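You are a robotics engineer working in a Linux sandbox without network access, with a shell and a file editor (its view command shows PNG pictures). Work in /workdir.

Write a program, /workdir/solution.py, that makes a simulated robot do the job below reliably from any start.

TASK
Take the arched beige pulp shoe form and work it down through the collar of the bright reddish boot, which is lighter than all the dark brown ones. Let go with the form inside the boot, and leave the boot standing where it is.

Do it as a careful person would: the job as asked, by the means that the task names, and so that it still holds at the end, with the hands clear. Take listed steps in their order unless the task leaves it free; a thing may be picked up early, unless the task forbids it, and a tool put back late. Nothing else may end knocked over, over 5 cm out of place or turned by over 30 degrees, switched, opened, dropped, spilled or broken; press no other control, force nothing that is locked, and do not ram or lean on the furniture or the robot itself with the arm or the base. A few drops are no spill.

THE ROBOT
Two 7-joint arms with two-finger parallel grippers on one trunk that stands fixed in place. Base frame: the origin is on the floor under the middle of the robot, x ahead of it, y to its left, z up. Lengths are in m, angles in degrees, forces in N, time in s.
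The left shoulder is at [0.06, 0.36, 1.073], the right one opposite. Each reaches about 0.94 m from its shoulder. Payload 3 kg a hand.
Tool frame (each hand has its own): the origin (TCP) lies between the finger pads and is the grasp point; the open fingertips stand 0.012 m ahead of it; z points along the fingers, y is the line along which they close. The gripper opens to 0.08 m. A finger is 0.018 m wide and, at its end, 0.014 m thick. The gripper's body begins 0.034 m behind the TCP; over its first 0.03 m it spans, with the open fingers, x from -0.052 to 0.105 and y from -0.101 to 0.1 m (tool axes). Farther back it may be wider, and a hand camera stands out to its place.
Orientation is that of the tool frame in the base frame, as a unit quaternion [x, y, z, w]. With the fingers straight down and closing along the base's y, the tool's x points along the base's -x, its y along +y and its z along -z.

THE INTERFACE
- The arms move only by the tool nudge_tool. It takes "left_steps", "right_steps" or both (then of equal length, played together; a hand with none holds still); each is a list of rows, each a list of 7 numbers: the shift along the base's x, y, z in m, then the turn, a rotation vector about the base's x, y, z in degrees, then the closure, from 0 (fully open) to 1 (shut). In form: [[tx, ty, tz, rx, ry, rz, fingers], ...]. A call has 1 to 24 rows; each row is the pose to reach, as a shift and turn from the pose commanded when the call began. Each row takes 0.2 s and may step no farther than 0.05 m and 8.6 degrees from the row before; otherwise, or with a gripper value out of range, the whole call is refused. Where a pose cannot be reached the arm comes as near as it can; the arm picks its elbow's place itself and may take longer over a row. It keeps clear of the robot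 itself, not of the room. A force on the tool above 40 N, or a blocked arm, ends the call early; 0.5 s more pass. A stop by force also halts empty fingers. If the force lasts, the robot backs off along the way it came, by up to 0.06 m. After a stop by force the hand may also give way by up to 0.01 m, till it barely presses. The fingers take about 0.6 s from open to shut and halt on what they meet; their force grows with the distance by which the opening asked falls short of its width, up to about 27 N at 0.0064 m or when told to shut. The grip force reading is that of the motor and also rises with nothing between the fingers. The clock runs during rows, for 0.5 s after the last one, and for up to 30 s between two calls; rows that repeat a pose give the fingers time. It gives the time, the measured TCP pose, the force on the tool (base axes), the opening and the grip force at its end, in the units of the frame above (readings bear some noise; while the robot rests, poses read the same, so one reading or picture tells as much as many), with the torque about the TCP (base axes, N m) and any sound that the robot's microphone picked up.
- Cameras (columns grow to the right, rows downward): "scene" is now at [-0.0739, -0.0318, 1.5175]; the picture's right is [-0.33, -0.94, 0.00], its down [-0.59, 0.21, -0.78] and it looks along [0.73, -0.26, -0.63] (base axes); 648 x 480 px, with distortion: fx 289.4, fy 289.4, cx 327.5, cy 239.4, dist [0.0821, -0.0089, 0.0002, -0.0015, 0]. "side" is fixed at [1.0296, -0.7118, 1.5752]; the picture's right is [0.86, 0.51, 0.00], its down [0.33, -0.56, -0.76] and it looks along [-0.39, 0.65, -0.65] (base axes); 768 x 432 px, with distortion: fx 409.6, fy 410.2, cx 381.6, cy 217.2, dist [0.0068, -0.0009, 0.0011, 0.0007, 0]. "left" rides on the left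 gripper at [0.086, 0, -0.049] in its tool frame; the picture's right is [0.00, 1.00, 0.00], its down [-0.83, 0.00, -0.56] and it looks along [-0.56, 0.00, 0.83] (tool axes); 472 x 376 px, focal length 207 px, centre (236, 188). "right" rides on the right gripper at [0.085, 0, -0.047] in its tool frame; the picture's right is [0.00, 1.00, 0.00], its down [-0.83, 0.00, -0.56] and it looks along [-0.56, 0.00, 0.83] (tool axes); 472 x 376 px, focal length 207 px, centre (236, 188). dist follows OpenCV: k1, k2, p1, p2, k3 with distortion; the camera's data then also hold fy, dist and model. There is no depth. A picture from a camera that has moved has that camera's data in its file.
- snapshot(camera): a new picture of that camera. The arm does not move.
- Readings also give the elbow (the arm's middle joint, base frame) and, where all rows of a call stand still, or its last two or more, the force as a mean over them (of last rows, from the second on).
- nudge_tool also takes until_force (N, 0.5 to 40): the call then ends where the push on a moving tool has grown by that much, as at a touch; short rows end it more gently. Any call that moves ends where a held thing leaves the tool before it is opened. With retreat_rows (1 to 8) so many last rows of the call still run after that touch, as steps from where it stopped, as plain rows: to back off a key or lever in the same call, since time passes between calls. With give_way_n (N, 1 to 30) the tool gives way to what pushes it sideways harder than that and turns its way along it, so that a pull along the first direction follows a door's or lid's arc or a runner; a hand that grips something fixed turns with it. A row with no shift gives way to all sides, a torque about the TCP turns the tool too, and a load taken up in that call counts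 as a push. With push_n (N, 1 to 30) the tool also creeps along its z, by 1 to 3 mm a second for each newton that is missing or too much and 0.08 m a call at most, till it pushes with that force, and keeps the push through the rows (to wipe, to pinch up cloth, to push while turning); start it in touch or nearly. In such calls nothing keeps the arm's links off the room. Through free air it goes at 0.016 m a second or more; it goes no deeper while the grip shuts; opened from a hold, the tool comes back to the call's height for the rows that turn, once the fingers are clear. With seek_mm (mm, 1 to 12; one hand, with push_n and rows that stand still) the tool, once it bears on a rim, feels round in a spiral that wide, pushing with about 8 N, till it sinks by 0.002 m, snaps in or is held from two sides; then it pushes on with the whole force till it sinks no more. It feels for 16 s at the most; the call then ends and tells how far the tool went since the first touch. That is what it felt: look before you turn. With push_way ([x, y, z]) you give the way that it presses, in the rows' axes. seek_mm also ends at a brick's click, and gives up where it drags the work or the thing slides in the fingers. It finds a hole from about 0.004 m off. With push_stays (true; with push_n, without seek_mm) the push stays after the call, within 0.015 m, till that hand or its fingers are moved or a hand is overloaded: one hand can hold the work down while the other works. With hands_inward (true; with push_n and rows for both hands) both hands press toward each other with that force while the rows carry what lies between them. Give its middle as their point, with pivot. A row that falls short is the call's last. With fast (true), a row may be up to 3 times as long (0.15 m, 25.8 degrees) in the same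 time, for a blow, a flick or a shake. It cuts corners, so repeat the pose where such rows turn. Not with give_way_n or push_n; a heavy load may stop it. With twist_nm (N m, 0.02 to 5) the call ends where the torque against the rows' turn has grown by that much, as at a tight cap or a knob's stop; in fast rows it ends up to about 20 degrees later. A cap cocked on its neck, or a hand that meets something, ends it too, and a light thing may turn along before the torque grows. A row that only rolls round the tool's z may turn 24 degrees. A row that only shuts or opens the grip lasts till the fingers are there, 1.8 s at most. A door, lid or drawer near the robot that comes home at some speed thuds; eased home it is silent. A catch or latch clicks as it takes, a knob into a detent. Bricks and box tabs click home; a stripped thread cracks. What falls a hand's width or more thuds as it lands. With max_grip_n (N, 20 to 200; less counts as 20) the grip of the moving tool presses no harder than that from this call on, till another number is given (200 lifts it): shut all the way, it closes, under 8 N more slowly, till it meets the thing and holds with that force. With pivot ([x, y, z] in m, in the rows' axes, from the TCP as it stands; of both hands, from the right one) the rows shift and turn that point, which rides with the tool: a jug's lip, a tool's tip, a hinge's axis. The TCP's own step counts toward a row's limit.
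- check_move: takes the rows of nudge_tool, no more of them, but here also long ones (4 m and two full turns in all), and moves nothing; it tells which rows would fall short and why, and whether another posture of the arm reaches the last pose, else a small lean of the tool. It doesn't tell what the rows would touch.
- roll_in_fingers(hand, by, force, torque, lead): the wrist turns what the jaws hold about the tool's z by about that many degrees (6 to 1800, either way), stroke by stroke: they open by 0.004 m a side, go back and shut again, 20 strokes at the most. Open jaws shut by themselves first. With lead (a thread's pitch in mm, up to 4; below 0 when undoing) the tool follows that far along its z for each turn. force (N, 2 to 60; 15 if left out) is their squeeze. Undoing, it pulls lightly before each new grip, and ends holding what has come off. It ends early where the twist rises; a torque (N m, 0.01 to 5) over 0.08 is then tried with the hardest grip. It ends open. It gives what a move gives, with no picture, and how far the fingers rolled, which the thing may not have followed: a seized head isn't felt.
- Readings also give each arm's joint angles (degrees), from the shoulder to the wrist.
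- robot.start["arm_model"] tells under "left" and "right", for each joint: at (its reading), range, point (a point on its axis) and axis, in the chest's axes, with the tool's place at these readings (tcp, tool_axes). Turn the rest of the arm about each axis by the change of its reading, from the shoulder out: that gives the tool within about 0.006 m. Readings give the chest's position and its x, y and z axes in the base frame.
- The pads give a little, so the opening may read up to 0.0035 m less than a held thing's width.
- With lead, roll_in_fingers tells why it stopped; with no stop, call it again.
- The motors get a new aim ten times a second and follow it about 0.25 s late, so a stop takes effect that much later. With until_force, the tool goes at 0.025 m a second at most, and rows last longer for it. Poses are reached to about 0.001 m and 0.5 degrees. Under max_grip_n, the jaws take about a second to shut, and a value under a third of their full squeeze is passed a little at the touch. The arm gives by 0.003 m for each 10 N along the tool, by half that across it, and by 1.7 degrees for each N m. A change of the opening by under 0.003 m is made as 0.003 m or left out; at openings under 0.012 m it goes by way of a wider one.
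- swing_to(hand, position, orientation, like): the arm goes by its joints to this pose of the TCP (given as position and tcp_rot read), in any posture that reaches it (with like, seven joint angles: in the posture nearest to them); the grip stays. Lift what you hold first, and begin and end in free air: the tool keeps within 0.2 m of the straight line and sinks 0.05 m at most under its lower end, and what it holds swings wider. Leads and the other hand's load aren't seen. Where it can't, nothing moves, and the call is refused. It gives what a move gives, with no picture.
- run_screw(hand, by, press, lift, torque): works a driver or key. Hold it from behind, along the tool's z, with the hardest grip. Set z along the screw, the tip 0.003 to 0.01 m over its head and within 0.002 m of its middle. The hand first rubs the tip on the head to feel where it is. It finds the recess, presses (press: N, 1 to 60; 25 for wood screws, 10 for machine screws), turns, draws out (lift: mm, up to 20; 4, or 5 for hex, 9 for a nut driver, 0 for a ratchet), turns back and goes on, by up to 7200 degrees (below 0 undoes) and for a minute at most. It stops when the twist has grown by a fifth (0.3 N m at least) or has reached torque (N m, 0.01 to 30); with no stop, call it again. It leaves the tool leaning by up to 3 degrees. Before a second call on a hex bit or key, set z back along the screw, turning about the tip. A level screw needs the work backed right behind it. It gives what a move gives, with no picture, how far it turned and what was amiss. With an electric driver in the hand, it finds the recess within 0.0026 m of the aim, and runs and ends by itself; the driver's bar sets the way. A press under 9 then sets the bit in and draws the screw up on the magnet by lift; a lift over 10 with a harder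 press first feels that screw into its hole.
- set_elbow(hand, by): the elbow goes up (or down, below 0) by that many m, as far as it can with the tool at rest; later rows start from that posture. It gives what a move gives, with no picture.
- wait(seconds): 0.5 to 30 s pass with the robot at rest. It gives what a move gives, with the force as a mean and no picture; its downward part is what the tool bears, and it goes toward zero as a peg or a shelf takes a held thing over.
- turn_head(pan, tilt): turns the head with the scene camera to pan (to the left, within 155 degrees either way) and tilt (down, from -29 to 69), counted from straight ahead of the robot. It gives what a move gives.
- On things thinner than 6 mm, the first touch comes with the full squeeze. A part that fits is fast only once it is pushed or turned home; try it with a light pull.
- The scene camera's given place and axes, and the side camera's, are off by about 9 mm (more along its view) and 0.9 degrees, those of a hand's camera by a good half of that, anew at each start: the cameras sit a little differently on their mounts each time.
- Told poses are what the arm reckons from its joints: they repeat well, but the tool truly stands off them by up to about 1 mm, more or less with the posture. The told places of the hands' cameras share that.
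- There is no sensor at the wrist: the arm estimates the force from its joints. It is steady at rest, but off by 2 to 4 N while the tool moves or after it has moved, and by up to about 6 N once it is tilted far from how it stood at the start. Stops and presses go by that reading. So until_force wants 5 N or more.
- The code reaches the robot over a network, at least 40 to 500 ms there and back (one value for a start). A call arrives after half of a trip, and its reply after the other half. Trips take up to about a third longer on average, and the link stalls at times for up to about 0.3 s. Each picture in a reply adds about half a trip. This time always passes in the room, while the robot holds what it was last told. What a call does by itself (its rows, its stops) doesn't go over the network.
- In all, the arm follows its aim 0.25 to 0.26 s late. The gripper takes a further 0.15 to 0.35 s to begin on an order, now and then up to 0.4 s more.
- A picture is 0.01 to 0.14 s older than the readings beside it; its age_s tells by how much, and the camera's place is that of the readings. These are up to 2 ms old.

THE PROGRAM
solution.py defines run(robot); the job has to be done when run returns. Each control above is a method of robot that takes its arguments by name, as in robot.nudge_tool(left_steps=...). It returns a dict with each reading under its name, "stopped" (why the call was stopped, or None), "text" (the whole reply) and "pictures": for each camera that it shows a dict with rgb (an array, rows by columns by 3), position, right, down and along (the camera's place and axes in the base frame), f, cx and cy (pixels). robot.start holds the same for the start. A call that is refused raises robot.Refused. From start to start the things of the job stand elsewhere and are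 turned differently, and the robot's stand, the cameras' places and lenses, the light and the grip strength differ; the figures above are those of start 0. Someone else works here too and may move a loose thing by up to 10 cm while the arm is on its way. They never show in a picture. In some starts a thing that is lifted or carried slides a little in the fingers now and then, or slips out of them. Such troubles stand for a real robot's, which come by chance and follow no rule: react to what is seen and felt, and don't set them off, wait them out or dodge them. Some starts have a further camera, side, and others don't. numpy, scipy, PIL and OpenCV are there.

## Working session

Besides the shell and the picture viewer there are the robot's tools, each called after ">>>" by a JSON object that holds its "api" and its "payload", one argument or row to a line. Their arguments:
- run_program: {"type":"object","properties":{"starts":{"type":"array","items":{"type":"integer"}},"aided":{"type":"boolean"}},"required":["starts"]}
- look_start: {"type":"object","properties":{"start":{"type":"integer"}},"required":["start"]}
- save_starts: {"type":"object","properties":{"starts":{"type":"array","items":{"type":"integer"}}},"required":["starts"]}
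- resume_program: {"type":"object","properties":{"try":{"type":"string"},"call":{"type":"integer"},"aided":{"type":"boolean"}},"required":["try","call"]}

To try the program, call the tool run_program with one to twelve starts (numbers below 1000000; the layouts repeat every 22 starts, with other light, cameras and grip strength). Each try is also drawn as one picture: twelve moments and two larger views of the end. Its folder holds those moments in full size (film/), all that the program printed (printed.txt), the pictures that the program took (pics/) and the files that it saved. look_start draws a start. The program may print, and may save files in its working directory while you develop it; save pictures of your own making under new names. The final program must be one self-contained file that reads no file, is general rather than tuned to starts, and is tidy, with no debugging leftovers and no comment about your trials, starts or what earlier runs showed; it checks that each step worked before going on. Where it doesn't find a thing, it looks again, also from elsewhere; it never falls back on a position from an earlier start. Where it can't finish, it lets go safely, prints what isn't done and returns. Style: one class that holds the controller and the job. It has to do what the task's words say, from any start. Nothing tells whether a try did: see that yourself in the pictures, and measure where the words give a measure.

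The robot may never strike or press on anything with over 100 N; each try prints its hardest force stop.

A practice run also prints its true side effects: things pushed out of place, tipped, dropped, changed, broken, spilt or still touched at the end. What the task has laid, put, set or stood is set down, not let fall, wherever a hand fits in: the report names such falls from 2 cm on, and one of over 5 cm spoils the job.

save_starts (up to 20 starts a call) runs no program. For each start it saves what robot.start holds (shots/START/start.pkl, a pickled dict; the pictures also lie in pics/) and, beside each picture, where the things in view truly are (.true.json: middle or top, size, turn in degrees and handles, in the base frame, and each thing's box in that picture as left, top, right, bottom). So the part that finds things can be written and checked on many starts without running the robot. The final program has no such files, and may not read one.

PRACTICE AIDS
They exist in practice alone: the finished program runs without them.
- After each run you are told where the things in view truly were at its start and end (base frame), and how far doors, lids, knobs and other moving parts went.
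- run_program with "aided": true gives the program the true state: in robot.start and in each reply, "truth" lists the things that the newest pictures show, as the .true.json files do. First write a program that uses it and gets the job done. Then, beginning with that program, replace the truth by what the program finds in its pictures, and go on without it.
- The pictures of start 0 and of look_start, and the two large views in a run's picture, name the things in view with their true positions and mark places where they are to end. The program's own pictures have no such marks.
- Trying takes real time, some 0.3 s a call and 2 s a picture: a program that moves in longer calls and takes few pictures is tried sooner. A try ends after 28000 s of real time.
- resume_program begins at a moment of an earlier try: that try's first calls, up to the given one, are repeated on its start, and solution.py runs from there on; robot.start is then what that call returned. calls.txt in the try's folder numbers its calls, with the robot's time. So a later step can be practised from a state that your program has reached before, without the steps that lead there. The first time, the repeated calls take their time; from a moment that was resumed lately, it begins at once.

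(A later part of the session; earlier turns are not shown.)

>>> {"api": "run_program", "payload": {
  "starts": [0,2,3,4,5,6,7,8,9,10,11],
  "aided": true
}}

```text
start 0: the program ran to its end; ended at 79 s after 43 calls; force stops 0; side effects: none; picture: runs/008_start0/film.png
truly, at the start (base frame, m): pulp shoe form middle [0.812, 0.086, 0.864], turned -2.0 degrees; reddish left boot middle [0.793, -0.279, 0.859], turned 129.0 degrees
truly, at the end (base frame, m): pulp shoe form middle [0.808, -0.296, 0.857], turned 128.0 degrees; reddish left boot middle [0.794, -0.279, 0.859], turned 130.0 degrees; dark right boot middle [1.125, -0.245, 0.853], turned -10.0 degrees
0.859]
park 2.9 0.08 [7.9, -23.7, -19.4, 119.7, -7.6, 82.9, -28.9] [([0.812, 0.086, 0.864], -2.0, 3), ([0.793, -0.279, 0.859], 129.0, 0)]
boot 7.1 0.08 [-1.9, 41.1, 4.7, 58.2, -7.3, 81.8, -75.9] [([0.812, 0.086, 0.864], -2.0, 3), ([0.793, -0.279, 0.859], 129.0, 0)]
boot 11.3 0.08 [5.6, 8.6, -2.0, 120.7, 0.7, 29.8, -0.5] [([0.812, 0.086, 0.864], -2.0, 3), ([0.793, -0.279, 0.859], 129.0, 0)]
boot 15.3 0.08 [11.5, 41.5, -8.4, 57.8, 9.6, 82.2, 75.0] [([0.812, 0.086, 0.864], -2.0, 3), ([0.793, -0.279, 0.859], 129.0, 0)]
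form 21.5 0.08 [23.5, 34.0, 9.9, 78.2, -7.0, 57.4, 3.6] [([0.812, 0.086, 0.864], -2.0, 3), ([0.793, -0.279, 0.859], 129.0, 0)]
plan 4.7 -1 5 70 0.047 172 15 every row is in reach
formhigh 25.2 0.08 [40.2, 34.2, -1.3, 84.9, -53.0, 40.5, -11.4] [([0.812, 0.086, 0.864], -2.0, 3), ([0.793, -0.279, 0.859], 129.0, 0)]
formnear 27.4 0.0361 [41.9, 42.1, -4.7, 85.5, -59.1, 34.1, -1.4] [([0.812, 0.086, 0.864], -2.0, 3), ([0.793, -0.279, 0.859], 129.0, 0)]
shut 32.0 0.0026 [39.6, 50.0, -5.0, 77.4, -58.5, 32.0, -3.3] [([0.812, 0.086, 0.864], -2.0, 2), ([0.793, -0.279, 0.859], 129.0, 0)]
lifted 34.4 0.0026 [38.8, 46.1, -3.6, 78.7, -56.4, 34.1, -6.9] [([0.811, 0.085, 0.903], -2.0, 2), ([0.793, -0.279, 0.859], 129.0, 0)]
over 42.4 0.0026 [-7.0, 30.3, 19.2, 73.2, -32.0, 63.2, -200.8] [([0.832, -0.326, 1.062], 128.0, 68), ([0.793, -0.279, 0.859], 129.0, 0)]
in2 46.3 0.0026 [-7.3, 30.5, 18.9, 76.5, -32.7, 60.0, -199.3] [([0.831, -0.326, 1.038], 128.0, 68), ([0.793, -0.279, 0.859], 129.0, 0)]
in4 50.4 0.0026 [-7.2, 30.8, 18.3, 83.8, -34.7, 53.4, -194.9] [([0.823, -0.315, 0.981], 128.0, 68), ([0.793, -0.279, 0.859], 129.0, 0)]
in7 54.9 0.0026 [-11.1, 37.4, 22.3, 82.1, -25.5, 54.4, -200.6] [([0.806, -0.294, 0.912], 129.0, 55), ([0.794, -0.279, 0.859], 129.0, 0)]
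in10 58.7 0.0026 [-17.8, 50.3, 30.8, 68.6, -15.8, 66.0, -209.1] [([0.796, -0.281, 0.869], 129.0, 36), ([0.794, -0.279, 0.859], 130.0, 0)]
open 61.2 0.0146 [-17.6, 50.9, 30.6, 67.4, -15.9, 66.6, -209.4] [([0.8, -0.285, 0.862], 128.0, 34), ([0.794, -0.279, 0.859], 130.0, 0)]
down 64.3 0.0146 [-14.8, 50.8, 25.6, 68.5, -24.0, 58.6, -207.5] [([0.808, -0.296, 0.857], 128.0, 21), ([0.794, -0.279, 0.859], 130.0, 0)]
up 68.8 0.08 [-14.7, 46.8, 27.2, 63.7, -22.3, 67.2, -208.9] [([0.808, -0.296, 0.857], 128.0, 21), ([0.794, -0.279, 0.859], 130.0, 0)]
end 77.8 0.08 [4.7, 42.5, -4.5, 57.5, 2.9, 89.4, -1.1] [([0.808, -0.296, 0.857], 128.0, 21), ([0.794, -0.279, 0.859], 130.0, 0)]
RESULT [-22.  -1.  97.] 21 [0.783, 0.932]

start 2: the program ran to its end; ended at 59 s after 41 calls; force stops 0; side effects: none; picture: runs/008_start2/film.png
truly, at the start (base frame, m): pulp shoe form middle [0.862, 0.136, 0.864], turned -2.0 degrees; reddish left boot middle [0.797, -0.131, 0.859], turned 16.0 degrees; crepe rubber block middle [0.709, 0.122, 0.827], turned -66.0 degrees
truly, at the end (base frame, m): pulp shoe form middle [0.777, -0.137, 0.852], turned 15.0 degrees; reddish left boot middle [0.797, -0.131, 0.859], turned 16.0 degrees; crepe rubber block middle [0.709, 0.122, 0.827], turned -66.0 degrees
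0.862, 0.136, 0.864] [0.797, -0.131, 0.859]
park 2.2 0.08 [-0.6, -22.8, -12.6, 119.9, -4.7, 82.3, -31.8] [([0.862, 0.136, 0.864], -2.0, 3), ([0.797, -0.131, 0.859], 16.0, 0)]
boot 6.2 0.08 [7.7, 33.9, 9.9, 70.2, -9.9, 77.5, -74.4] [([0.862, 0.136, 0.864], -2.0, 3), ([0.797, -0.131, 0.859], 16.0, 0)]
boot 9.5 0.08 [12.7, 4.6, 4.8, 126.5, -1.1, 27.7, 1.2] [([0.862, 0.136, 0.864], -2.0, 3), ([0.797, -0.131, 0.859], 16.0, 0)]
boot 12.8 0.08 [20.9, 33.2, -0.8, 71.1, 5.1, 76.6, 76.6] [([0.862, 0.136, 0.864], -2.0, 3), ([0.797, -0.131, 0.859], 16.0, 0)]
form 17.6 0.08 [25.3, 47.4, 11.9, 55.9, -10.0, 66.6, 3.9] [([0.862, 0.136, 0.864], -2.0, 3), ([0.797, -0.131, 0.859], 16.0, 0)]
plan 8.8 -1 -30 60 0.008 54 14 every row is in reach
formhigh 21.2 0.08 [19.1, 43.9, 16.0, 83.1, -31.7, 2.9, -44.9] [([0.862, 0.136, 0.864], -2.0, 3), ([0.797, -0.131, 0.859], 16.0, 0)]
formnear 22.8 0.0357 [24.8, 53.7, 7.3, 80.2, -32.4, -6.3, -40.8] [([0.862, 0.136, 0.864], -2.0, 3), ([0.797, -0.131, 0.859], 16.0, 0)]
shut 26.8 0.0034 [24.0, 65.7, 12.3, 63.2, -31.4, 0.6, -46.0] [([0.863, 0.135, 0.866], -3.0, 4), ([0.797, -0.131, 0.859], 16.0, 0)]
lifted 28.6 0.0034 [22.7, 60.9, 14.1, 66.2, -31.4, 2.8, -46.6] [([0.863, 0.135, 0.906], -3.0, 4), ([0.797, -0.131, 0.859], 16.0, 0)]
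over 32.7 0.0034 [-14.2, 49.2, 49.1, 48.8, -3.2, 103.1, -76.8] [([0.726, -0.152, 1.065], 12.0, 56), ([0.797, -0.131, 0.859], 16.0, 0)]
in2 35.7 0.0034 [-16.3, 48.4, 49.0, 54.8, -2.6, 99.1, -77.8] [([0.725, -0.152, 1.039], 13.0, 57), ([0.797, -0.131, 0.859], 16.0, 0)]
in4 39.0 0.0032 [-13.2, 54.1, 46.6, 51.7, -4.7, 96.4, -79.5] [([0.745, -0.146, 0.985], 13.0, 57), ([0.797, -0.131, 0.859], 16.0, 0)]
in7 43.5 0.0032 [-9.7, 61.8, 44.0, 47.4, -7.0, 90.3, -83.7] [([0.78, -0.136, 0.913], 14.0, 53), ([0.797, -0.131, 0.859], 16.0, 0)]
in10 46.8 0.0032 [-24.4, 52.5, 49.7, 83.3, -8.6, 53.4, -93.0] [([0.797, -0.131, 0.871], 14.0, 35), ([0.797, -0.131, 0.859], 16.0, 0)]
open 48.7 0.0142 [-25.1, 51.9, 49.9, 84.6, -8.4, 52.8, -93.1] [([0.792, -0.132, 0.861], 14.0, 33), ([0.797, -0.131, 0.859], 16.0, 0)]
down 51.2 0.0142 [-25.1, 50.7, 48.7, 84.9, -6.4, 63.0, -88.5] [([0.777, -0.137, 0.854], 15.0, 21), ([0.797, -0.131, 0.859], 16.0, 0)]
up 54.7 0.08 [-26.1, 45.5, 51.2, 81.4, -3.8, 70.6, -86.8] [([0.777, -0.137, 0.852], 15.0, 21), ([0.797, -0.131, 0.859], 16.0, 0)]
end 58.8 0.08 [1.3, 38.0, 24.7, 68.1, -14.2, 86.2, 7.0] [([0.777, -0.137, 0.852], 15.0, 21), ([0.797, -0.131, 0.859], 16.0, 0)]
RESULT [-21.  -2.  92.] 21 [0.778, 0.927]

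start 3: the program ran to its end; ended at 67 s after 42 calls; force stops 0; side effects: none; picture: runs/008_start3/film.png
truly, at the start (base frame, m): pulp shoe form middle [0.812, 0.136, 0.864], turned -2.0 degrees; reddish left boot middle [0.802, -0.246, 0.859], turned -124.0 degrees; crepe rubber block middle [0.659, 0.121, 0.827], turned -66.0 degrees; wrapping sheet middle [0.76, 0.233, 0.816], its own corners [[0.628, 0.46, 0.818], [0.586, 0.055, 0.817], [0.884, 0.014, 0.818], [0.927, 0.419, 0.816]], 100% lying open
truly, at the end (base frame, m): pulp shoe form middle [0.814, -0.229, 0.854], turned -125.0 degrees; reddish left boot middle [0.802, -0.246, 0.859], turned -124.0 degrees; crepe rubber block middle [0.659, 0.121, 0.827], turned -66.0 degrees; dark right boot middle [1.125, -0.195, 0.853], turned -10.0 degrees; dark left boot middle [1.126, -0.089, 0.857], turned 1.0 degrees
6, 0.859]
park 2.1 0.08 [-1.7, -22.9, -11.7, 120.1, -4.5, 82.3, -31.8] [([0.812, 0.136, 0.864], -2.0, 3), ([0.802, -0.246, 0.859], -124.0, 0)]
boot 6.4 0.08 [3.7, 41.7, 7.7, 57.4, -9.3, 82.5, -75.3] [([0.812, 0.136, 0.864], -2.0, 3), ([0.802, -0.246, 0.859], -124.0, 0)]
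boot 10.1 0.08 [10.5, 12.0, 0.4, 116.0, -0.9, 30.9, 1.4] [([0.812, 0.136, 0.864], -2.0, 3), ([0.802, -0.246, 0.859], -124.0, 0)]
boot 13.7 0.08 [17.3, 41.4, -6.5, 57.7, 8.7, 82.1, 74.9] [([0.812, 0.136, 0.864], -2.0, 3), ([0.802, -0.246, 0.859], -124.0, 0)]
form 19.1 0.08 [27.0, 40.6, 9.8, 67.3, -7.2, 61.9, 3.3] [([0.812, 0.136, 0.864], -2.0, 3), ([0.802, -0.246, 0.859], -124.0, 0)]
plan 2.1 -1 -10 70 0.035 92 15 every row is in reach
formhigh 22.5 0.08 [38.9, 35.5, -2.1, 86.4, -48.8, 22.5, -14.9] [([0.812, 0.136, 0.864], -2.0, 3), ([0.802, -0.246, 0.859], -124.0, 0)]
formnear 24.4 0.0357 [43.1, 44.6, -9.1, 85.0, -56.2, 15.2, -2.6] [([0.812, 0.136, 0.864], -2.0, 3), ([0.802, -0.246, 0.859], -124.0, 0)]
shut 28.8 0.0025 [39.4, 54.0, -6.2, 73.8, -52.5, 16.3, -8.6] [([0.812, 0.136, 0.864], -2.0, 2), ([0.802, -0.246, 0.859], -124.0, 0)]
lifted 31.2 0.0025 [38.0, 49.7, -3.4, 75.6, -50.4, 19.0, -12.7] [([0.811, 0.136, 0.903], -2.0, 2), ([0.802, -0.246, 0.859], -124.0, 0)]
over 38.6 0.0025 [7.6, 29.8, 2.7, 74.8, 11.9, 51.2, 40.4] [([0.836, -0.196, 1.062], -124.0, 68), ([0.802, -0.246, 0.859], -124.0, 0)]
in2 42.1 0.0025 [7.5, 30.2, 2.8, 77.6, 12.2, 48.0, 39.6] [([0.836, -0.196, 1.038], -124.0, 68), ([0.802, -0.246, 0.859], -124.0, 0)]
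in4 46.3 0.0025 [6.4, 30.5, 3.5, 85.7, 14.0, 40.1, 36.4] [([0.829, -0.208, 0.98], -124.0, 68), ([0.802, -0.246, 0.859], -124.0, 0)]
in7 50.6 0.0025 [11.9, 36.4, -2.5, 82.4, 3.6, 45.4, 43.1] [([0.814, -0.23, 0.913], -123.0, 55), ([0.802, -0.246, 0.859], -124.0, 0)]
in10 54.3 0.0025 [18.2, 50.6, -8.4, 62.3, -6.2, 66.1, 49.0] [([0.803, -0.245, 0.869], -124.0, 36), ([0.802, -0.246, 0.859], -124.0, 0)]
open 56.5 0.0145 [18.2, 51.5, -8.3, 60.7, -6.2, 66.9, 49.0] [([0.806, -0.241, 0.862], -124.0, 33), ([0.802, -0.246, 0.859], -124.0, 0)]
down 59.5 0.0145 [16.0, 51.6, -4.2, 63.9, -0.8, 54.4, 48.3] [([0.814, -0.229, 0.856], -124.0, 21), ([0.802, -0.246, 0.859], -124.0, 0)]
up 63.3 0.0796 [16.0, 47.8, -4.4, 58.7, -0.8, 63.3, 47.8] [([0.814, -0.229, 0.854], -125.0, 23), ([0.802, -0.246, 0.859], -124.0, 0)]
end 66.5 0.0796 [9.7, 43.3, 4.2, 55.9, -2.6, 90.1, 1.0] [([0.814, -0.229, 0.854], -125.0, 23), ([0.802, -0.246, 0.859], -124.0, 0)]
RESULT [-21.  -1.  94.] 23 [0.778, 0.931]

start 4: the program ran to its end; ended at 62 s after 41 calls; force stops 0; side effects: none; picture: runs/008_start4/film.png
truly, at the start (base frame, m): pulp shoe form middle [0.862, 0.186, 0.864], turned -2.0 degrees; reddish left boot middle [0.836, -0.235, 0.859], turned 3.0 degrees; crepe rubber block middle [0.709, 0.171, 0.827], turned -66.0 degrees; wrapping sheet middle [0.81, 0.283, 0.816], its own corners [[0.678, 0.51, 0.818], [0.636, 0.105, 0.817], [0.934, 0.064, 0.818], [0.977, 0.469, 0.816]], 100% lying open
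truly, at the end (base frame, m): pulp shoe form middle [0.813, -0.234, 0.86], turned 4.0 degrees; reddish left boot middle [0.836, -0.235, 0.859], turned 3.0 degrees
[0.862, 0.186, 0.864] [0.836, -0.235, 0.859]
park 2.8 0.08 [-4.6, -22.4, -9.3, 119.8, -3.5, 82.6, -32.8] [([0.862, 0.186, 0.864], -2.0, 3), ([0.836, -0.235, 0.859], 3.0, 0)]
boot 6.7 0.08 [1.8, 37.5, 7.5, 64.2, -8.7, 79.6, -75.1] [([0.862, 0.186, 0.864], -2.0, 3), ([0.836, -0.235, 0.859], 3.0, 0)]
boot 10.2 0.08 [8.2, 6.9, 1.4, 123.1, -1.0, 29.1, 0.9] [([0.862, 0.186, 0.864], -2.0, 3), ([0.836, -0.235, 0.859], 3.0, 0)]
boot 13.6 0.08 [15.5, 37.2, -4.7, 64.7, 7.3, 79.2, 75.6] [([0.862, 0.186, 0.864], -2.0, 3), ([0.836, -0.235, 0.859], 3.0, 0)]
form 18.7 0.08 [27.6, 46.6, 11.7, 57.5, -9.4, 65.9, 3.8] [([0.862, 0.186, 0.864], -2.0, 3), ([0.836, -0.235, 0.859], 3.0, 0)]
plan 13.0 -1 -30 60 0.004 48 14 every row is in reach
formhigh 22.4 0.08 [24.8, 49.4, 14.4, 72.7, -31.7, 7.7, -42.9] [([0.862, 0.186, 0.864], -2.0, 3), ([0.836, -0.235, 0.859], 3.0, 0)]
formnear 24.1 0.0359 [29.6, 58.6, 6.2, 70.0, -32.9, -0.4, -37.5] [([0.862, 0.186, 0.864], -2.0, 3), ([0.836, -0.235, 0.859], 3.0, 0)]
shut 28.1 0.0041 [28.4, 75.5, 15.2, 45.1, -30.0, 9.0, -48.5] [([0.863, 0.183, 0.866], -6.0, 5), ([0.836, -0.235, 0.859], 3.0, 0)]
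lifted 30.0 0.0041 [27.6, 69.8, 15.6, 49.9, -30.2, 10.2, -47.9] [([0.862, 0.184, 0.905], -6.0, 5), ([0.836, -0.235, 0.859], 3.0, 0)]
over 34.5 0.0039 [-19.2, 50.2, 45.5, 45.6, -0.6, 101.7, -73.2] [([0.762, -0.24, 1.064], -2.0, 56), ([0.836, -0.235, 0.859], 3.0, 0)]
in2 37.6 0.0039 [-21.5, 48.7, 45.4, 52.6, -0.1, 96.8, -74.5] [([0.762, -0.24, 1.039], -2.0, 56), ([0.836, -0.235, 0.859], 3.0, 0)]
in4 41.3 0.0037 [-18.9, 54.3, 43.2, 50.0, -1.9, 94.0, -76.4] [([0.779, -0.234, 0.984], 5.0, 58), ([0.836, -0.235, 0.859], 3.0, 0)]
in7 45.8 0.0037 [-14.7, 62.9, 40.4, 43.4, -4.4, 89.2, -79.8] [([0.815, -0.233, 0.913], 4.0, 55), ([0.836, -0.235, 0.859], 3.0, 0)]
in10 49.2 0.0037 [-29.8, 52.5, 47.1, 81.6, -6.7, 50.9, -89.5] [([0.834, -0.231, 0.869], 4.0, 36), ([0.836, -0.235, 0.859], 3.0, 0)]
open 51.1 0.0147 [-30.4, 51.8, 47.3, 82.9, -6.5, 50.3, -89.6] [([0.828, -0.233, 0.862], 3.0, 35), ([0.836, -0.235, 0.859], 3.0, 0)]
down 53.7 0.0147 [-30.5, 50.8, 46.3, 83.3, -4.4, 60.4, -85.1] [([0.813, -0.234, 0.86], 4.0, 21), ([0.836, -0.235, 0.859], 3.0, 0)]
up 57.4 0.08 [-31.2, 45.6, 48.6, 79.7, -2.0, 68.2, -83.0] [([0.813, -0.234, 0.86], 4.0, 22), ([0.836, -0.235, 0.859], 3.0, 0)]
end 61.3 0.08 [-3.6, 41.8, 22.0, 61.2, -13.4, 88.9, 6.1] [([0.813, -0.234, 0.86], 4.0, 22), ([0.836, -0.235, 0.859], 3.0, 0)]
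RESULT [-23.   1. 100.] 22 [0.784, 0.935]

start 5: the program ran to its end; ended at 79 s after 43 calls; force stops 0; side effects: none; picture: runs/008_start5/film.png
truly, at the start (base frame, m): pulp shoe form middle [0.762, 0.136, 0.864], turned -2.0 degrees; reddish left boot middle [0.668, -0.154, 0.859], turned 117.0 degrees; crepe rubber block middle [0.609, 0.121, 0.827], turned -66.0 degrees
truly, at the end (base frame, m): pulp shoe form middle [0.679, -0.174, 0.856], turned 118.0 degrees; reddish left boot middle [0.67, -0.155, 0.859], turned 118.0 degrees; crepe rubber block middle [0.609, 0.121, 0.827], turned -66.0 degrees
park 2.8 0.0801 [5.0, -23.5, -17.2, 120.0, -6.5, 82.6, -30.1] [([0.762, 0.136, 0.864], -2.0, 3), ([0.668, -0.154, 0.859], 117.0, 0)]
boot 7.3 0.0801 [6.2, 15.9, 6.2, 97.5, -6.3, 67.8, -75.6] [([0.762, 0.136, 0.864], -2.0, 3), ([0.668, -0.154, 0.859], 117.0, 0)]
boot 11.2 0.0801 [8.1, -8.8, 7.2, 142.6, 1.9, 25.2, -1.2] [([0.762, 0.136, 0.864], -2.0, 3), ([0.668, -0.154, 0.859], 117.0, 0)]
boot 15.2 0.0801 [10.8, 16.1, 8.8, 97.4, 2.3, 67.7, 77.9] [([0.762, 0.136, 0.864], -2.0, 3), ([0.668, -0.154, 0.859], 117.0, 0)]
form 20.9 0.0801 [18.2, 32.7, 22.2, 82.6, -14.5, 56.5, 7.1] [([0.762, 0.136, 0.864], -2.0, 3), ([0.668, -0.154, 0.859], 117.0, 0)]
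plan 1.3 -1 0 60 0.093 149 14 every row is in reach
formhigh 24.8 0.0801 [35.1, 31.9, 10.7, 88.9, -61.2, 40.9, -3.3] [([0.762, 0.136, 0.864], -2.0, 3), ([0.668, -0.154, 0.859], 117.0, 0)]
formnear 27.4 0.0356 [37.5, 40.0, 6.7, 88.9, -69.1, 35.5, 6.4] [([0.762, 0.136, 0.864], -2.0, 3), ([0.668, -0.154, 0.859], 117.0, 0)]
shut 32.3 0.0026 [36.6, 47.8, 5.5, 80.8, -69.3, 33.9, 4.9] [([0.762, 0.136, 0.864], -1.0, 3), ([0.668, -0.154, 0.859], 117.0, 0)]
lifted 34.9 0.0024 [35.6, 44.0, 7.2, 82.0, -66.2, 35.7, 0.8] [([0.761, 0.136, 0.903], -1.0, 2), ([0.668, -0.154, 0.859], 117.0, 0)]
over 42.2 0.0026 [-5.7, 17.2, 25.2, 88.4, -22.9, 74.8, -182.8] [([0.705, -0.223, 1.063], 117.0, 58), ([0.668, -0.154, 0.859], 117.0, 0)]
in2 45.9 0.0026 [-5.9, 17.4, 25.0, 91.6, -23.4, 71.5, -181.6] [([0.704, -0.222, 1.038], 117.0, 58), ([0.668, -0.154, 0.859], 117.0, 0)]
in4 49.9 0.0026 [-4.9, 18.6, 25.1, 97.8, -25.2, 65.1, -177.7] [([0.695, -0.204, 0.984], 117.0, 58), ([0.668, -0.154, 0.859], 117.0, 0)]
in7 55.2 0.0026 [-3.6, 22.5, 25.3, 103.2, -25.7, 57.6, -172.6] [([0.679, -0.172, 0.912], 117.0, 55), ([0.669, -0.155, 0.859], 118.0, 0)]
in10 59.3 0.0024 [-15.2, 30.2, 32.9, 102.1, -10.7, 53.9, -187.2] [([0.671, -0.157, 0.868], 118.0, 36), ([0.67, -0.155, 0.859], 118.0, 0)]
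open 61.9 0.0145 [-15.4, 30.5, 32.9, 101.7, -10.9, 54.2, -187.9] [([0.674, -0.163, 0.862], 118.0, 34), ([0.67, -0.155, 0.859], 118.0, 0)]
down 65.1 0.0145 [-10.2, 30.3, 26.5, 101.5, -22.7, 52.2, -180.2] [([0.68, -0.175, 0.859], 118.0, 22), ([0.67, -0.155, 0.859], 118.0, 0)]
up 69.6 0.0801 [-11.7, 24.3, 28.8, 98.3, -18.8, 60.6, -183.3] [([0.679, -0.174, 0.856], 118.0, 25), ([0.67, -0.155, 0.859], 118.0, 0)]
end 78.2 0.0801 [9.6, 24.8, 4.0, 86.2, -1.9, 78.4, 1.0] [([0.679, -0.174, 0.856], 118.0, 25), ([0.67, -0.155, 0.859], 118.0, 0)]
RESULT [-21.  -1.  96.] 25 [0.777, 0.934]

start 6: the program ran to its end; ended at 57 s after 41 calls; force stops 0; side effects: none; picture: runs/008_start6/film.png
truly, at the start (base frame, m): pulp shoe form middle [0.812, 0.136, 0.864], turned -2.0 degrees; reddish left boot middle [0.795, -0.209, 0.859], turned -49.0 degrees; crepe rubber block middle [0.659, 0.121, 0.827], turned -66.0 degrees; wrapping sheet middle [0.76, 0.233, 0.816], its own corners [[0.628, 0.46, 0.818], [0.586, 0.055, 0.817], [0.884, 0.014, 0.818], [0.927, 0.419, 0.816]], 100% lying open; tied sheet bundle middle [0.757, 0.267, 0.787], turned -96.0 degrees
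truly, at the end (base frame, m): pulp shoe form middle [0.783, -0.193, 0.855], turned -49.0 degrees; reddish left boot middle [0.795, -0.209, 0.859], turned -49.0 degrees; crepe rubber block middle [0.659, 0.121, 0.827], turned -66.0 degrees
 0.864] [0.795, -0.209, 0.859]
park 2.4 0.08 [-3.0, -22.7, -10.7, 119.9, -4.0, 82.4, -32.4] [([0.812, 0.136, 0.864], -2.0, 3), ([0.795, -0.209, 0.859], -49.0, 0)]
boot 6.3 0.08 [4.6, 34.2, 9.9, 69.9, -9.8, 77.7, -74.6] [([0.812, 0.136, 0.864], -2.0, 3), ([0.795, -0.209, 0.859], -49.0, 0)]
boot 9.8 0.08 [9.9, 4.9, 4.6, 125.8, -1.7, 28.5, 1.8] [([0.812, 0.136, 0.864], -2.0, 3), ([0.795, -0.209, 0.859], -49.0, 0)]
boot 13.2 0.08 [18.3, 33.3, -1.2, 71.0, 4.9, 76.6, 77.0] [([0.812, 0.136, 0.864], -2.0, 3), ([0.795, -0.209, 0.859], -49.0, 0)]
form 18.0 0.08 [24.3, 41.2, 14.0, 66.9, -10.4, 62.4, 4.2] [([0.812, 0.136, 0.864], -2.0, 3), ([0.795, -0.209, 0.859], -49.0, 0)]
plan 1.3 -1 -10 60 0.047 18 13 every row is in reach
formhigh 20.9 0.08 [35.9, 35.5, 1.8, 86.0, -52.8, 23.7, -12.4] [([0.812, 0.136, 0.864], -2.0, 3), ([0.795, -0.209, 0.859], -49.0, 0)]
formnear 22.6 0.0356 [39.7, 44.5, -4.6, 84.4, -60.5, 16.9, -1.3] [([0.812, 0.136, 0.864], -2.0, 3), ([0.795, -0.209, 0.859], -49.0, 0)]
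shut 26.3 0.0024 [36.9, 53.9, -2.5, 73.4, -57.0, 17.6, -6.4] [([0.812, 0.136, 0.864], -2.0, 2), ([0.795, -0.209, 0.859], -49.0, 0)]
lifted 28.3 0.0024 [35.4, 49.8, 0.1, 75.1, -54.6, 20.1, -10.5] [([0.812, 0.136, 0.904], -2.0, 2), ([0.795, -0.209, 0.859], -49.0, 0)]
over 32.8 0.0024 [-1.4, 30.4, 20.3, 69.0, 7.6, 79.3, -24.8] [([0.744, -0.152, 1.063], -50.0, 58), ([0.795, -0.209, 0.859], -49.0, 0)]
in2 35.6 0.0024 [-1.7, 30.4, 20.2, 72.7, 7.8, 75.8, -25.7] [([0.745, -0.152, 1.038], -49.0, 58), ([0.795, -0.209, 0.859], -49.0, 0)]
in4 39.1 0.0024 [-2.5, 33.6, 19.4, 75.5, 7.6, 70.5, -28.4] [([0.759, -0.167, 0.984], -49.0, 58), ([0.795, -0.209, 0.859], -49.0, 0)]
in7 43.6 0.0024 [-2.7, 38.1, 17.6, 78.3, 5.3, 61.6, -31.6] [([0.783, -0.195, 0.912], -48.0, 55), ([0.795, -0.209, 0.859], -49.0, 0)]
in10 46.9 0.0024 [6.6, 35.3, 9.1, 91.3, -10.0, 42.3, -21.0] [([0.794, -0.208, 0.868], -50.0, 36), ([0.795, -0.209, 0.859], -49.0, 0)]
open 48.8 0.0144 [7.0, 34.8, 9.0, 92.4, -10.3, 41.3, -20.4] [([0.791, -0.202, 0.862], -49.0, 34), ([0.795, -0.209, 0.859], -49.0, 0)]
down 51.4 0.0144 [2.5, 36.1, 15.5, 91.3, -0.4, 47.1, -25.7] [([0.782, -0.192, 0.858], -49.0, 21), ([0.795, -0.209, 0.859], -49.0, 0)]
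up 54.5 0.0796 [2.0, 30.7, 16.2, 87.8, 0.6, 55.8, -25.3] [([0.783, -0.192, 0.855], -49.0, 24), ([0.795, -0.209, 0.859], -49.0, 0)]
end 56.4 0.0796 [11.1, 40.7, 8.7, 60.7, -5.4, 88.2, 2.4] [([0.783, -0.193, 0.855], -49.0, 24), ([0.795, -0.209, 0.859], -49.0, 0)]
RESULT [-20.  -0.  95.] 24 [0.777, 0.932]

start 7: the program ran to its end; ended at 63 s after 43 calls; force stops 0; side effects: none; picture: runs/008_start7/film.png
truly, at the start (base frame, m): pulp shoe form middle [0.762, 0.136, 0.864], turned -2.0 degrees; reddish left boot middle [0.709, -0.262, 0.859], turned 151.0 degrees; crepe rubber block middle [0.609, 0.121, 0.827], turned -66.0 degrees; wrapping sheet middle [0.71, 0.233, 0.816], its own corners [[0.578, 0.46, 0.818], [0.536, 0.055, 0.817], [0.834, 0.014, 0.818], [0.877, 0.419, 0.816]], 100% lying open
truly, at the end (base frame, m): pulp shoe form middle [0.727, -0.273, 0.855], turned 151.0 degrees; reddish left boot middle [0.709, -0.262, 0.859], turned 151.0 degrees; dark right boot middle [1.075, -0.195, 0.853], turned -10.0 degrees; dark left boot middle [1.076, -0.089, 0.857], turned 1.0 degrees
, 0.859]
park 3.1 0.0801 [-0.4, -22.8, -12.7, 119.8, -4.7, 82.5, -31.3] [([0.762, 0.136, 0.864], -2.0, 3), ([0.709, -0.262, 0.859], 151.0, 0)]
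boot 7.0 0.0801 [1.4, 23.7, 2.0, 86.1, -5.0, 71.2, -76.7] [([0.762, 0.136, 0.864], -2.0, 3), ([0.709, -0.262, 0.859], 151.0, 0)]
boot 10.1 0.0801 [6.8, -2.4, -0.3, 134.9, -0.6, 26.8, 0.9] [([0.762, 0.136, 0.864], -2.0, 3), ([0.709, -0.262, 0.859], 151.0, 0)]
boot 13.2 0.0801 [11.8, 23.4, -2.6, 86.4, 5.3, 71.0, 76.5] [([0.762, 0.136, 0.864], -2.0, 3), ([0.709, -0.262, 0.859], 151.0, 0)]
form 18.3 0.0801 [22.8, 31.8, 16.2, 82.6, -10.7, 56.5, 5.5] [([0.762, 0.136, 0.864], -2.0, 3), ([0.709, -0.262, 0.859], 151.0, 0)]
plan 3.7 -1 5 60 0.084 171 16 every row is in reach
formhigh 20.9 0.0801 [41.6, 34.0, 5.1, 84.5, -57.0, 46.9, -5.6] [([0.762, 0.136, 0.864], -2.0, 3), ([0.709, -0.262, 0.859], 151.0, 0)]
formnear 22.8 0.0361 [43.0, 41.4, 1.9, 85.8, -63.2, 40.7, 3.9] [([0.762, 0.136, 0.864], -2.0, 3), ([0.709, -0.262, 0.859], 151.0, 0)]
shut 26.5 0.0024 [41.5, 48.9, 0.9, 78.3, -63.3, 38.8, 2.6] [([0.761, 0.136, 0.864], -2.0, 3), ([0.709, -0.262, 0.859], 151.0, 0)]
lifted 28.2 0.0024 [40.7, 45.2, 2.3, 79.2, -60.8, 40.8, -1.1] [([0.761, 0.135, 0.902], -2.0, 2), ([0.709, -0.262, 0.859], 151.0, 0)]
over 37.3 0.0024 [28.8, 23.3, -28.9, 84.0, 8.5, 60.2, 118.7] [([0.776, -0.299, 1.064], 151.0, 58), ([0.709, -0.262, 0.859], 151.0, 0)]
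in2 40.1 0.0024 [28.8, 23.7, -28.5, 87.1, 8.8, 56.6, 118.4] [([0.776, -0.299, 1.038], 151.0, 58), ([0.709, -0.262, 0.859], 151.0, 0)]
in4 43.2 0.0024 [33.2, 22.9, -30.8, 97.1, 9.3, 48.0, 118.7] [([0.758, -0.289, 0.984], 152.0, 58), ([0.709, -0.262, 0.859], 151.0, 0)]
in7 47.5 0.0024 [33.5, 23.8, -28.5, 105.7, 12.3, 41.1, 118.6] [([0.727, -0.271, 0.912], 151.0, 55), ([0.709, -0.262, 0.859], 151.0, 0)]
in10 50.9 0.0024 [22.6, 35.0, -21.9, 90.0, 23.0, 62.2, 111.5] [([0.712, -0.264, 0.869], 151.0, 36), ([0.709, -0.262, 0.859], 151.0, 0)]
open 52.6 0.0145 [22.2, 35.6, -21.9, 89.1, 23.1, 62.6, 111.4] [([0.716, -0.267, 0.862], 151.0, 34), ([0.709, -0.262, 0.859], 151.0, 0)]
down 54.9 0.0145 [25.7, 37.7, -25.5, 91.4, 21.9, 48.8, 110.9] [([0.728, -0.274, 0.86], 151.0, 21), ([0.709, -0.262, 0.859], 151.0, 0)]
up 57.8 0.0801 [26.7, 32.0, -27.5, 88.2, 18.6, 57.0, 113.1] [([0.728, -0.274, 0.857], 151.0, 23), ([0.709, -0.262, 0.859], 151.0, 0)]
end 63.3 0.0801 [9.8, 37.4, -7.2, 66.2, 4.2, 85.9, -2.0] [([0.727, -0.273, 0.855], 151.0, 25), ([0.709, -0.262, 0.859], 151.0, 0)]
RESULT [-21.  -1.  95.] 25 [0.777, 0.933]

start 8: the program ran to its end; ended at 54 s after 41 calls; force stops 0; side effects: none; picture: runs/008_start8/film.png
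truly, at the start (base frame, m): pulp shoe form middle [0.862, 0.136, 0.864], turned -2.0 degrees; reddish left boot middle [0.834, -0.142, 0.859], turned -33.0 degrees
truly, at the end (base frame, m): pulp shoe form middle [0.818, -0.131, 0.854], turned -35.0 degrees; reddish left boot middle [0.834, -0.142, 0.859], turned -33.0 degrees; crepe rubber block middle [0.709, 0.122, 0.827], turned -66.0 degrees; wrapping sheet middle [0.81, 0.234, 0.816], its own corners [[0.678, 0.46, 0.818], [0.636, 0.055, 0.817], [0.934, 0.014, 0.818], [0.977, 0.419, 0.816]], 100% lying open
4, -0.142, 0.859]
park 1.8 0.0801 [-2.1, -22.8, -11.4, 119.9, -4.2, 82.4, -32.0] [([0.862, 0.136, 0.864], -2.0, 3), ([0.834, -0.142, 0.859], -33.0, 0)]
boot 5.4 0.0801 [8.6, 41.8, 11.5, 57.5, -11.5, 82.6, -74.4] [([0.862, 0.136, 0.864], -2.0, 3), ([0.834, -0.142, 0.859], -33.0, 0)]
boot 8.4 0.0801 [13.7, 12.1, 4.4, 115.9, -2.3, 31.3, 1.9] [([0.862, 0.136, 0.864], -2.0, 3), ([0.834, -0.142, 0.859], -33.0, 0)]
boot 11.4 0.0801 [22.8, 41.3, -3.3, 57.9, 6.1, 81.7, 76.7] [([0.862, 0.136, 0.864], -2.0, 3), ([0.834, -0.142, 0.859], -33.0, 0)]
form 15.7 0.0801 [26.6, 47.6, 9.5, 55.1, -7.8, 67.5, 2.8] [([0.862, 0.136, 0.864], -2.0, 3), ([0.834, -0.142, 0.859], -33.0, 0)]
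plan 3.2 -1 -20 60 0.029 15 14 every row is in reach
formhigh 19.0 0.0801 [29.6, 42.5, 4.4, 79.5, -37.1, 12.2, -31.8] [([0.862, 0.136, 0.864], -2.0, 3), ([0.834, -0.142, 0.859], -33.0, 0)]
formnear 20.7 0.0357 [35.3, 51.6, -5.3, 77.9, -41.0, 3.2, -22.7] [([0.862, 0.136, 0.864], -2.0, 3), ([0.834, -0.142, 0.859], -33.0, 0)]
shut 24.4 0.0036 [31.9, 63.7, 0.4, 61.1, -37.7, 8.9, -29.9] [([0.862, 0.133, 0.866], -5.0, 4), ([0.834, -0.142, 0.859], -33.0, 0)]
lifted 26.1 0.0036 [30.9, 59.2, 2.6, 63.7, -37.2, 11.2, -31.9] [([0.862, 0.134, 0.905], -5.0, 4), ([0.834, -0.142, 0.859], -33.0, 0)]
over 30.5 0.0036 [-2.7, 39.3, 29.0, 59.4, 6.1, 77.5, -35.9] [([0.771, -0.104, 1.064], -38.0, 56), ([0.834, -0.142, 0.859], -33.0, 0)]
in2 33.8 0.0036 [-3.5, 38.6, 29.0, 64.1, 6.5, 73.6, -36.9] [([0.771, -0.103, 1.04], -38.0, 56), ([0.834, -0.142, 0.859], -33.0, 0)]
in4 37.0 0.0036 [-3.7, 42.9, 28.0, 64.9, 5.9, 69.7, -40.1] [([0.788, -0.115, 0.984], -37.0, 56), ([0.834, -0.142, 0.859], -33.0, 0)]
in7 41.2 0.0033 [-2.6, 49.3, 25.5, 63.5, 3.2, 63.4, -42.6] [([0.819, -0.132, 0.914], -36.0, 54), ([0.834, -0.142, 0.859], -33.0, 0)]
in10 44.2 0.0033 [2.0, 42.4, 18.7, 84.8, -6.7, 34.7, -39.3] [([0.833, -0.142, 0.869], -35.0, 34), ([0.834, -0.142, 0.859], -33.0, 0)]
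open 45.9 0.0144 [2.0, 41.9, 18.7, 85.7, -6.7, 34.3, -39.1] [([0.829, -0.138, 0.861], -35.0, 33), ([0.834, -0.142, 0.859], -33.0, 0)]
down 48.1 0.0144 [-1.8, 42.8, 24.6, 85.4, 0.7, 42.4, -41.6] [([0.817, -0.13, 0.856], -35.0, 20), ([0.834, -0.142, 0.859], -33.0, 0)]
up 51.3 0.0801 [-2.4, 37.3, 25.6, 82.4, 1.8, 50.5, -40.3] [([0.818, -0.131, 0.854], -35.0, 23), ([0.834, -0.142, 0.859], -33.0, 0)]
end 53.4 0.0801 [13.2, 44.9, 11.8, 53.9, -7.8, 91.2, 3.1] [([0.818, -0.131, 0.854], -35.0, 23), ([0.834, -0.142, 0.859], -33.0, 0)]
RESULT [-19.  -1.  94.] 23 [0.778, 0.929]

start 9: the program ran to its end; ended at 57 s after 42 calls; force stops 0; side effects: none; picture: runs/008_start9/film.png
truly, at the start (base frame, m): pulp shoe form middle [0.812, 0.086, 0.864], turned -2.0 degrees; reddish left boot middle [0.73, -0.289, 0.859], turned 44.0 degrees
truly, at the end (base frame, m): pulp shoe form middle [0.714, -0.304, 0.855], turned 43.0 degrees; reddish left boot middle [0.73, -0.289, 0.859], turned 44.0 degrees
0.812, 0.086, 0.864] [0.73, -0.289, 0.859]
park 2.6 0.0801 [10.7, -24.4, -21.6, 119.9, -8.7, 82.8, -28.4] [([0.812, 0.086, 0.864], -2.0, 3), ([0.73, -0.289, 0.859], 44.0, 0)]
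boot 5.8 0.0801 [1.8, 14.8, -1.5, 99.1, -3.9, 67.0, -77.3] [([0.812, 0.086, 0.864], -2.0, 3), ([0.73, -0.289, 0.859], 44.0, 0)]
boot 8.9 0.0801 [3.6, -9.7, 0.3, 143.4, 0.0, 25.7, 0.2] [([0.812, 0.086, 0.864], -2.0, 3), ([0.73, -0.289, 0.859], 44.0, 0)]
boot 12.1 0.0801 [5.4, 14.8, 2.5, 99.0, 3.4, 67.1, 77.7] [([0.812, 0.086, 0.864], -2.0, 3), ([0.73, -0.289, 0.859], 44.0, 0)]
form 17.2 0.0801 [16.7, 35.3, 18.9, 77.8, -12.7, 58.3, 6.0] [([0.812, 0.086, 0.864], -2.0, 3), ([0.73, -0.289, 0.859], 44.0, 0)]
plan 0.5 -1 0 60 0.086 86 13 every row is in reach
formhigh 19.9 0.0801 [31.7, 32.6, 7.2, 88.3, -59.4, 35.4, -8.6] [([0.812, 0.086, 0.864], -2.0, 3), ([0.73, -0.289, 0.859], 44.0, 0)]
formnear 21.4 0.0359 [34.3, 40.7, 2.8, 88.1, -67.0, 29.9, 1.9] [([0.812, 0.086, 0.864], -2.0, 3), ([0.73, -0.289, 0.859], 44.0, 0)]
shut 24.9 0.0026 [33.0, 49.1, 2.2, 79.1, -66.2, 28.7, -0.4] [([0.812, 0.086, 0.864], -2.0, 3), ([0.73, -0.289, 0.859], 44.0, 0)]
lifted 26.7 0.0026 [31.9, 45.4, 4.1, 80.3, -63.3, 30.7, -4.5] [([0.812, 0.085, 0.902], -2.0, 2), ([0.73, -0.289, 0.859], 44.0, 0)]
over 31.1 0.0026 [-7.4, 17.9, 14.6, 83.1, -13.1, 92.0, -125.9] [([0.674, -0.342, 1.063], 45.0, 58), ([0.73, -0.289, 0.859], 44.0, 0)]
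in2 33.8 0.0026 [-7.6, 17.9, 14.5, 86.9, -13.5, 87.9, -125.4] [([0.675, -0.343, 1.038], 44.0, 58), ([0.73, -0.289, 0.859], 44.0, 0)]
in4 37.0 0.0026 [-6.5, 22.1, 14.6, 88.7, -14.5, 82.4, -122.9] [([0.689, -0.329, 0.983], 44.0, 58), ([0.73, -0.289, 0.859], 44.0, 0)]
in7 41.3 0.0026 [-5.4, 29.0, 14.9, 89.2, -14.5, 73.5, -120.2] [([0.716, -0.302, 0.911], 45.0, 55), ([0.73, -0.289, 0.859], 44.0, 0)]
in10 44.4 0.0026 [-14.1, 23.7, 18.6, 109.6, -4.0, 42.3, -128.1] [([0.729, -0.291, 0.868], 44.0, 36), ([0.73, -0.289, 0.859], 44.0, 0)]
open 46.1 0.0146 [-14.3, 23.3, 18.7, 110.2, -3.9, 42.2, -128.3] [([0.724, -0.295, 0.862], 44.0, 34), ([0.73, -0.289, 0.859], 44.0, 0)]
down 48.5 0.0146 [-11.3, 23.6, 15.1, 108.2, -11.5, 53.4, -124.0] [([0.714, -0.304, 0.857], 43.0, 22), ([0.73, -0.289, 0.859], 44.0, 0)]
up 51.7 0.0801 [-12.0, 17.5, 16.2, 104.7, -9.1, 62.5, -126.0] [([0.714, -0.304, 0.855], 43.0, 24), ([0.73, -0.289, 0.859], 44.0, 0)]
end 57.3 0.0801 [0.3, 17.6, 2.5, 96.6, -1.1, 74.8, 0.7] [([0.714, -0.304, 0.855], 43.0, 24), ([0.73, -0.289, 0.859], 44.0, 0)]
RESULT [-22.  -1.  95.] 24 [0.777, 0.933]

start 10: the program ran to its end; ended at 65 s after 43 calls; force stops 0; side effects: none; picture: runs/008_start10/film.png
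truly, at the start (base frame, m): pulp shoe form middle [0.862, 0.136, 0.864], turned -2.0 degrees; reddish left boot middle [0.786, -0.284, 0.859], turned 151.0 degrees; crepe rubber block middle [0.709, 0.121, 0.827], turned -66.0 degrees; wrapping sheet middle [0.81, 0.233, 0.816], its own corners [[0.678, 0.46, 0.818], [0.636, 0.055, 0.817], [0.934, 0.014, 0.818], [0.977, 0.419, 0.816]], 100% lying open
truly, at the end (base frame, m): pulp shoe form middle [0.804, -0.295, 0.856], turned 151.0 degrees; reddish left boot middle [0.786, -0.284, 0.859], turned 151.0 degrees
.284, 0.859]
park 2.2 0.08 [-3.1, -22.8, -10.6, 120.0, -3.9, 82.3, -32.5] [([0.862, 0.136, 0.864], -2.0, 3), ([0.786, -0.284, 0.859], 151.0, 0)]
boot 5.5 0.08 [-1.7, 42.4, 5.4, 55.8, -7.8, 83.0, -76.3] [([0.862, 0.136, 0.864], -2.0, 3), ([0.786, -0.284, 0.859], 151.0, 0)]
boot 8.9 0.08 [5.9, 9.5, -1.7, 119.9, -0.1, 29.7, 0.8] [([0.862, 0.136, 0.864], -2.0, 3), ([0.786, -0.284, 0.859], 151.0, 0)]
boot 12.2 0.08 [11.6, 42.2, -8.2, 56.4, 9.6, 82.6, 75.0] [([0.862, 0.136, 0.864], -2.0, 3), ([0.786, -0.284, 0.859], 151.0, 0)]
form 17.6 0.08 [26.8, 47.2, 9.1, 56.1, -7.6, 66.4, 2.9] [([0.862, 0.136, 0.864], -2.0, 3), ([0.786, -0.284, 0.859], 151.0, 0)]
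plan 5.9 -1 0 70 0.018 172 16 every row is in reach
formhigh 20.5 0.08 [40.0, 47.4, -1.7, 64.6, -43.3, 40.2, -22.1] [([0.862, 0.136, 0.864], -2.0, 3), ([0.786, -0.284, 0.859], 151.0, 0)]
formnear 22.5 0.0356 [41.6, 54.8, -5.5, 65.6, -47.5, 32.9, -13.6] [([0.862, 0.136, 0.864], -2.0, 3), ([0.786, -0.284, 0.859], 151.0, 0)]
shut 26.3 0.0024 [38.7, 66.7, -4.1, 50.0, -44.5, 34.4, -19.0] [([0.862, 0.136, 0.864], -2.0, 2), ([0.786, -0.284, 0.859], 151.0, 0)]
lifted 28.2 0.0024 [38.4, 62.5, -3.0, 52.0, -43.6, 36.4, -21.2] [([0.862, 0.136, 0.903], -2.0, 2), ([0.786, -0.284, 0.859], 151.0, 0)]
over 37.6 0.0024 [36.8, 34.9, -42.5, 75.5, 10.9, 55.5, 119.0] [([0.84, -0.313, 1.063], 151.0, 69), ([0.786, -0.284, 0.859], 151.0, 0)]
in2 40.4 0.0024 [36.6, 35.4, -41.7, 78.2, 11.7, 52.6, 118.8] [([0.839, -0.313, 1.037], 150.0, 68), ([0.786, -0.284, 0.859], 151.0, 0)]
in4 43.9 0.0024 [44.3, 38.8, -48.9, 86.4, 19.0, 45.7, 115.5] [([0.828, -0.306, 0.981], 152.0, 68), ([0.786, -0.284, 0.859], 151.0, 0)]
in7 47.8 0.0024 [36.7, 43.1, -41.7, 81.6, 24.7, 55.0, 112.5] [([0.804, -0.293, 0.913], 151.0, 56), ([0.786, -0.284, 0.859], 151.0, 0)]
in10 51.1 0.0024 [19.8, 57.4, -32.2, 53.8, 30.4, 81.9, 111.5] [([0.788, -0.286, 0.869], 151.0, 36), ([0.786, -0.284, 0.859], 151.0, 0)]
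open 53.1 0.0144 [18.9, 58.6, -31.9, 51.6, 30.5, 82.8, 111.8] [([0.792, -0.288, 0.861], 151.0, 33), ([0.786, -0.284, 0.859], 151.0, 0)]
down 55.6 0.0144 [22.5, 58.1, -34.9, 58.5, 28.9, 66.6, 111.3] [([0.804, -0.295, 0.857], 151.0, 21), ([0.786, -0.284, 0.859], 151.0, 0)]
up 59.1 0.08 [21.2, 54.5, -35.6, 52.5, 26.7, 75.1, 112.7] [([0.804, -0.295, 0.856], 151.0, 22), ([0.786, -0.284, 0.859], 151.0, 0)]
end 64.9 0.08 [13.7, 43.5, -18.7, 57.4, 12.5, 90.2, -5.4] [([0.804, -0.295, 0.856], 151.0, 22), ([0.786, -0.284, 0.859], 151.0, 0)]
RESULT [-21.  -1.  96.] 22 [0.781, 0.931]

start 11: the program ran to its end; ended at 67 s after 43 calls; force stops 0; side effects: none; picture: runs/008_start11/film.png
truly, at the start (base frame, m): pulp shoe form middle [0.812, 0.086, 0.864], turned -2.0 degrees; reddish left boot middle [0.737, -0.254, 0.859], turned 145.0 degrees; crepe rubber block middle [0.659, 0.072, 0.827], turned -66.0 degrees; wrapping sheet middle [0.76, 0.184, 0.816], its own corners [[0.628, 0.41, 0.818], [0.586, 0.005, 0.817], [0.884, -0.036, 0.818], [0.927, 0.369, 0.816]], 100% lying open; tied sheet bundle middle [0.757, 0.217, 0.787], turned -96.0 degrees
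truly, at the end (base frame, m): pulp shoe form middle [0.754, -0.268, 0.857], turned 143.0 degrees; reddish left boot middle [0.737, -0.254, 0.859], turned 144.0 degrees; dark right boot middle [1.125, -0.245, 0.853], turned -10.0 degrees; crepe rubber block middle [0.659, 0.072, 0.827], turned -66.0 degrees
k 2.6 0.0799 [-0.9, -22.9, -12.3, 119.9, -4.7, 82.4, -31.6] [([0.812, 0.086, 0.864], -2.0, 3), ([0.737, -0.254, 0.859], 145.0, 0)]
boot 6.7 0.0799 [-0.6, 29.1, 5.3, 77.8, -6.9, 74.2, -75.5] [([0.812, 0.086, 0.864], -2.0, 3), ([0.737, -0.254, 0.859], 145.0, 0)]
boot 10.0 0.0799 [5.6, 1.7, 1.1, 129.9, -0.8, 27.6, 1.1] [([0.812, 0.086, 0.864], -2.0, 3), ([0.737, -0.254, 0.859], 145.0, 0)]
boot 13.3 0.0799 [12.0, 28.9, -3.2, 78.1, 5.9, 73.8, 76.0] [([0.812, 0.086, 0.864], -2.0, 3), ([0.737, -0.254, 0.859], 145.0, 0)]
form 18.3 0.0799 [20.4, 34.6, 14.1, 77.9, -9.7, 57.9, 5.1] [([0.812, 0.086, 0.864], -2.0, 3), ([0.737, -0.254, 0.859], 145.0, 0)]
plan 4.5 1 0 60 0.052 177 17 every row is in reach
formhigh 25.0 0.0799 [87.0, 55.4, -64.2, 91.3, 31.6, 25.6, 118.8] [([0.812, 0.086, 0.864], -2.0, 3), ([0.737, -0.254, 0.859], 145.0, 0)]
formnear 27.8 0.0364 [87.5, 70.4, -65.0, 89.3, 51.8, 23.2, 111.4] [([0.812, 0.086, 0.864], -2.0, 3), ([0.737, -0.254, 0.859], 145.0, 0)]
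shut 31.5 0.0023 [79.9, 75.2, -61.8, 80.7, 52.0, 21.7, 112.2] [([0.812, 0.085, 0.864], -2.0, 2), ([0.737, -0.254, 0.859], 145.0, 0)]
lifted 33.4 0.0023 [81.2, 71.6, -63.9, 82.1, 50.4, 24.1, 111.4] [([0.812, 0.086, 0.904], -2.0, 2), ([0.737, -0.254, 0.859], 145.0, 0)]
over 41.4 0.0023 [36.3, 35.9, -44.0, 70.1, 16.5, 70.7, -57.9] [([0.798, -0.301, 1.063], 144.0, 57), ([0.737, -0.254, 0.859], 145.0, 0)]
in2 44.3 0.0023 [38.4, 36.2, -45.5, 74.5, 17.3, 66.4, -58.7] [([0.798, -0.3, 1.039], 145.0, 58), ([0.737, -0.254, 0.859], 145.0, 0)]
in4 47.6 0.0023 [42.0, 34.3, -44.7, 85.5, 16.7, 57.4, -57.5] [([0.782, -0.288, 0.984], 144.0, 58), ([0.737, -0.254, 0.859], 145.0, 0)]
in7 52.1 0.0023 [44.7, 35.0, -43.3, 94.6, 19.0, 50.9, -57.2] [([0.752, -0.269, 0.912], 145.0, 55), ([0.737, -0.254, 0.859], 144.0, 0)]
in10 55.4 0.0023 [29.5, 44.2, -33.2, 78.5, 28.9, 70.7, -62.3] [([0.738, -0.256, 0.869], 143.0, 36), ([0.737, -0.254, 0.859], 144.0, 0)]
open 57.3 0.0144 [28.9, 44.7, -33.1, 77.5, 28.9, 71.1, -62.4] [([0.743, -0.259, 0.862], 144.0, 34), ([0.737, -0.254, 0.859], 144.0, 0)]
down 59.8 0.0144 [32.6, 47.2, -37.4, 80.2, 27.7, 58.4, -62.3] [([0.754, -0.268, 0.857], 143.0, 22), ([0.737, -0.254, 0.859], 144.0, 0)]
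up 63.5 0.0799 [32.5, 42.0, -38.7, 76.2, 23.7, 66.4, -60.4] [([0.754, -0.268, 0.857], 143.0, 22), ([0.737, -0.254, 0.859], 144.0, 0)]
end 66.2 0.0799 [29.0, 48.7, -43.7, 57.8, 29.3, 93.0, -12.1] [([0.754, -0.268, 0.857], 143.0, 22), ([0.737, -0.254, 0.859], 144.0, 0)]
RESULT [-22.  -0.  97.] 22 [0.781, 0.933]
```

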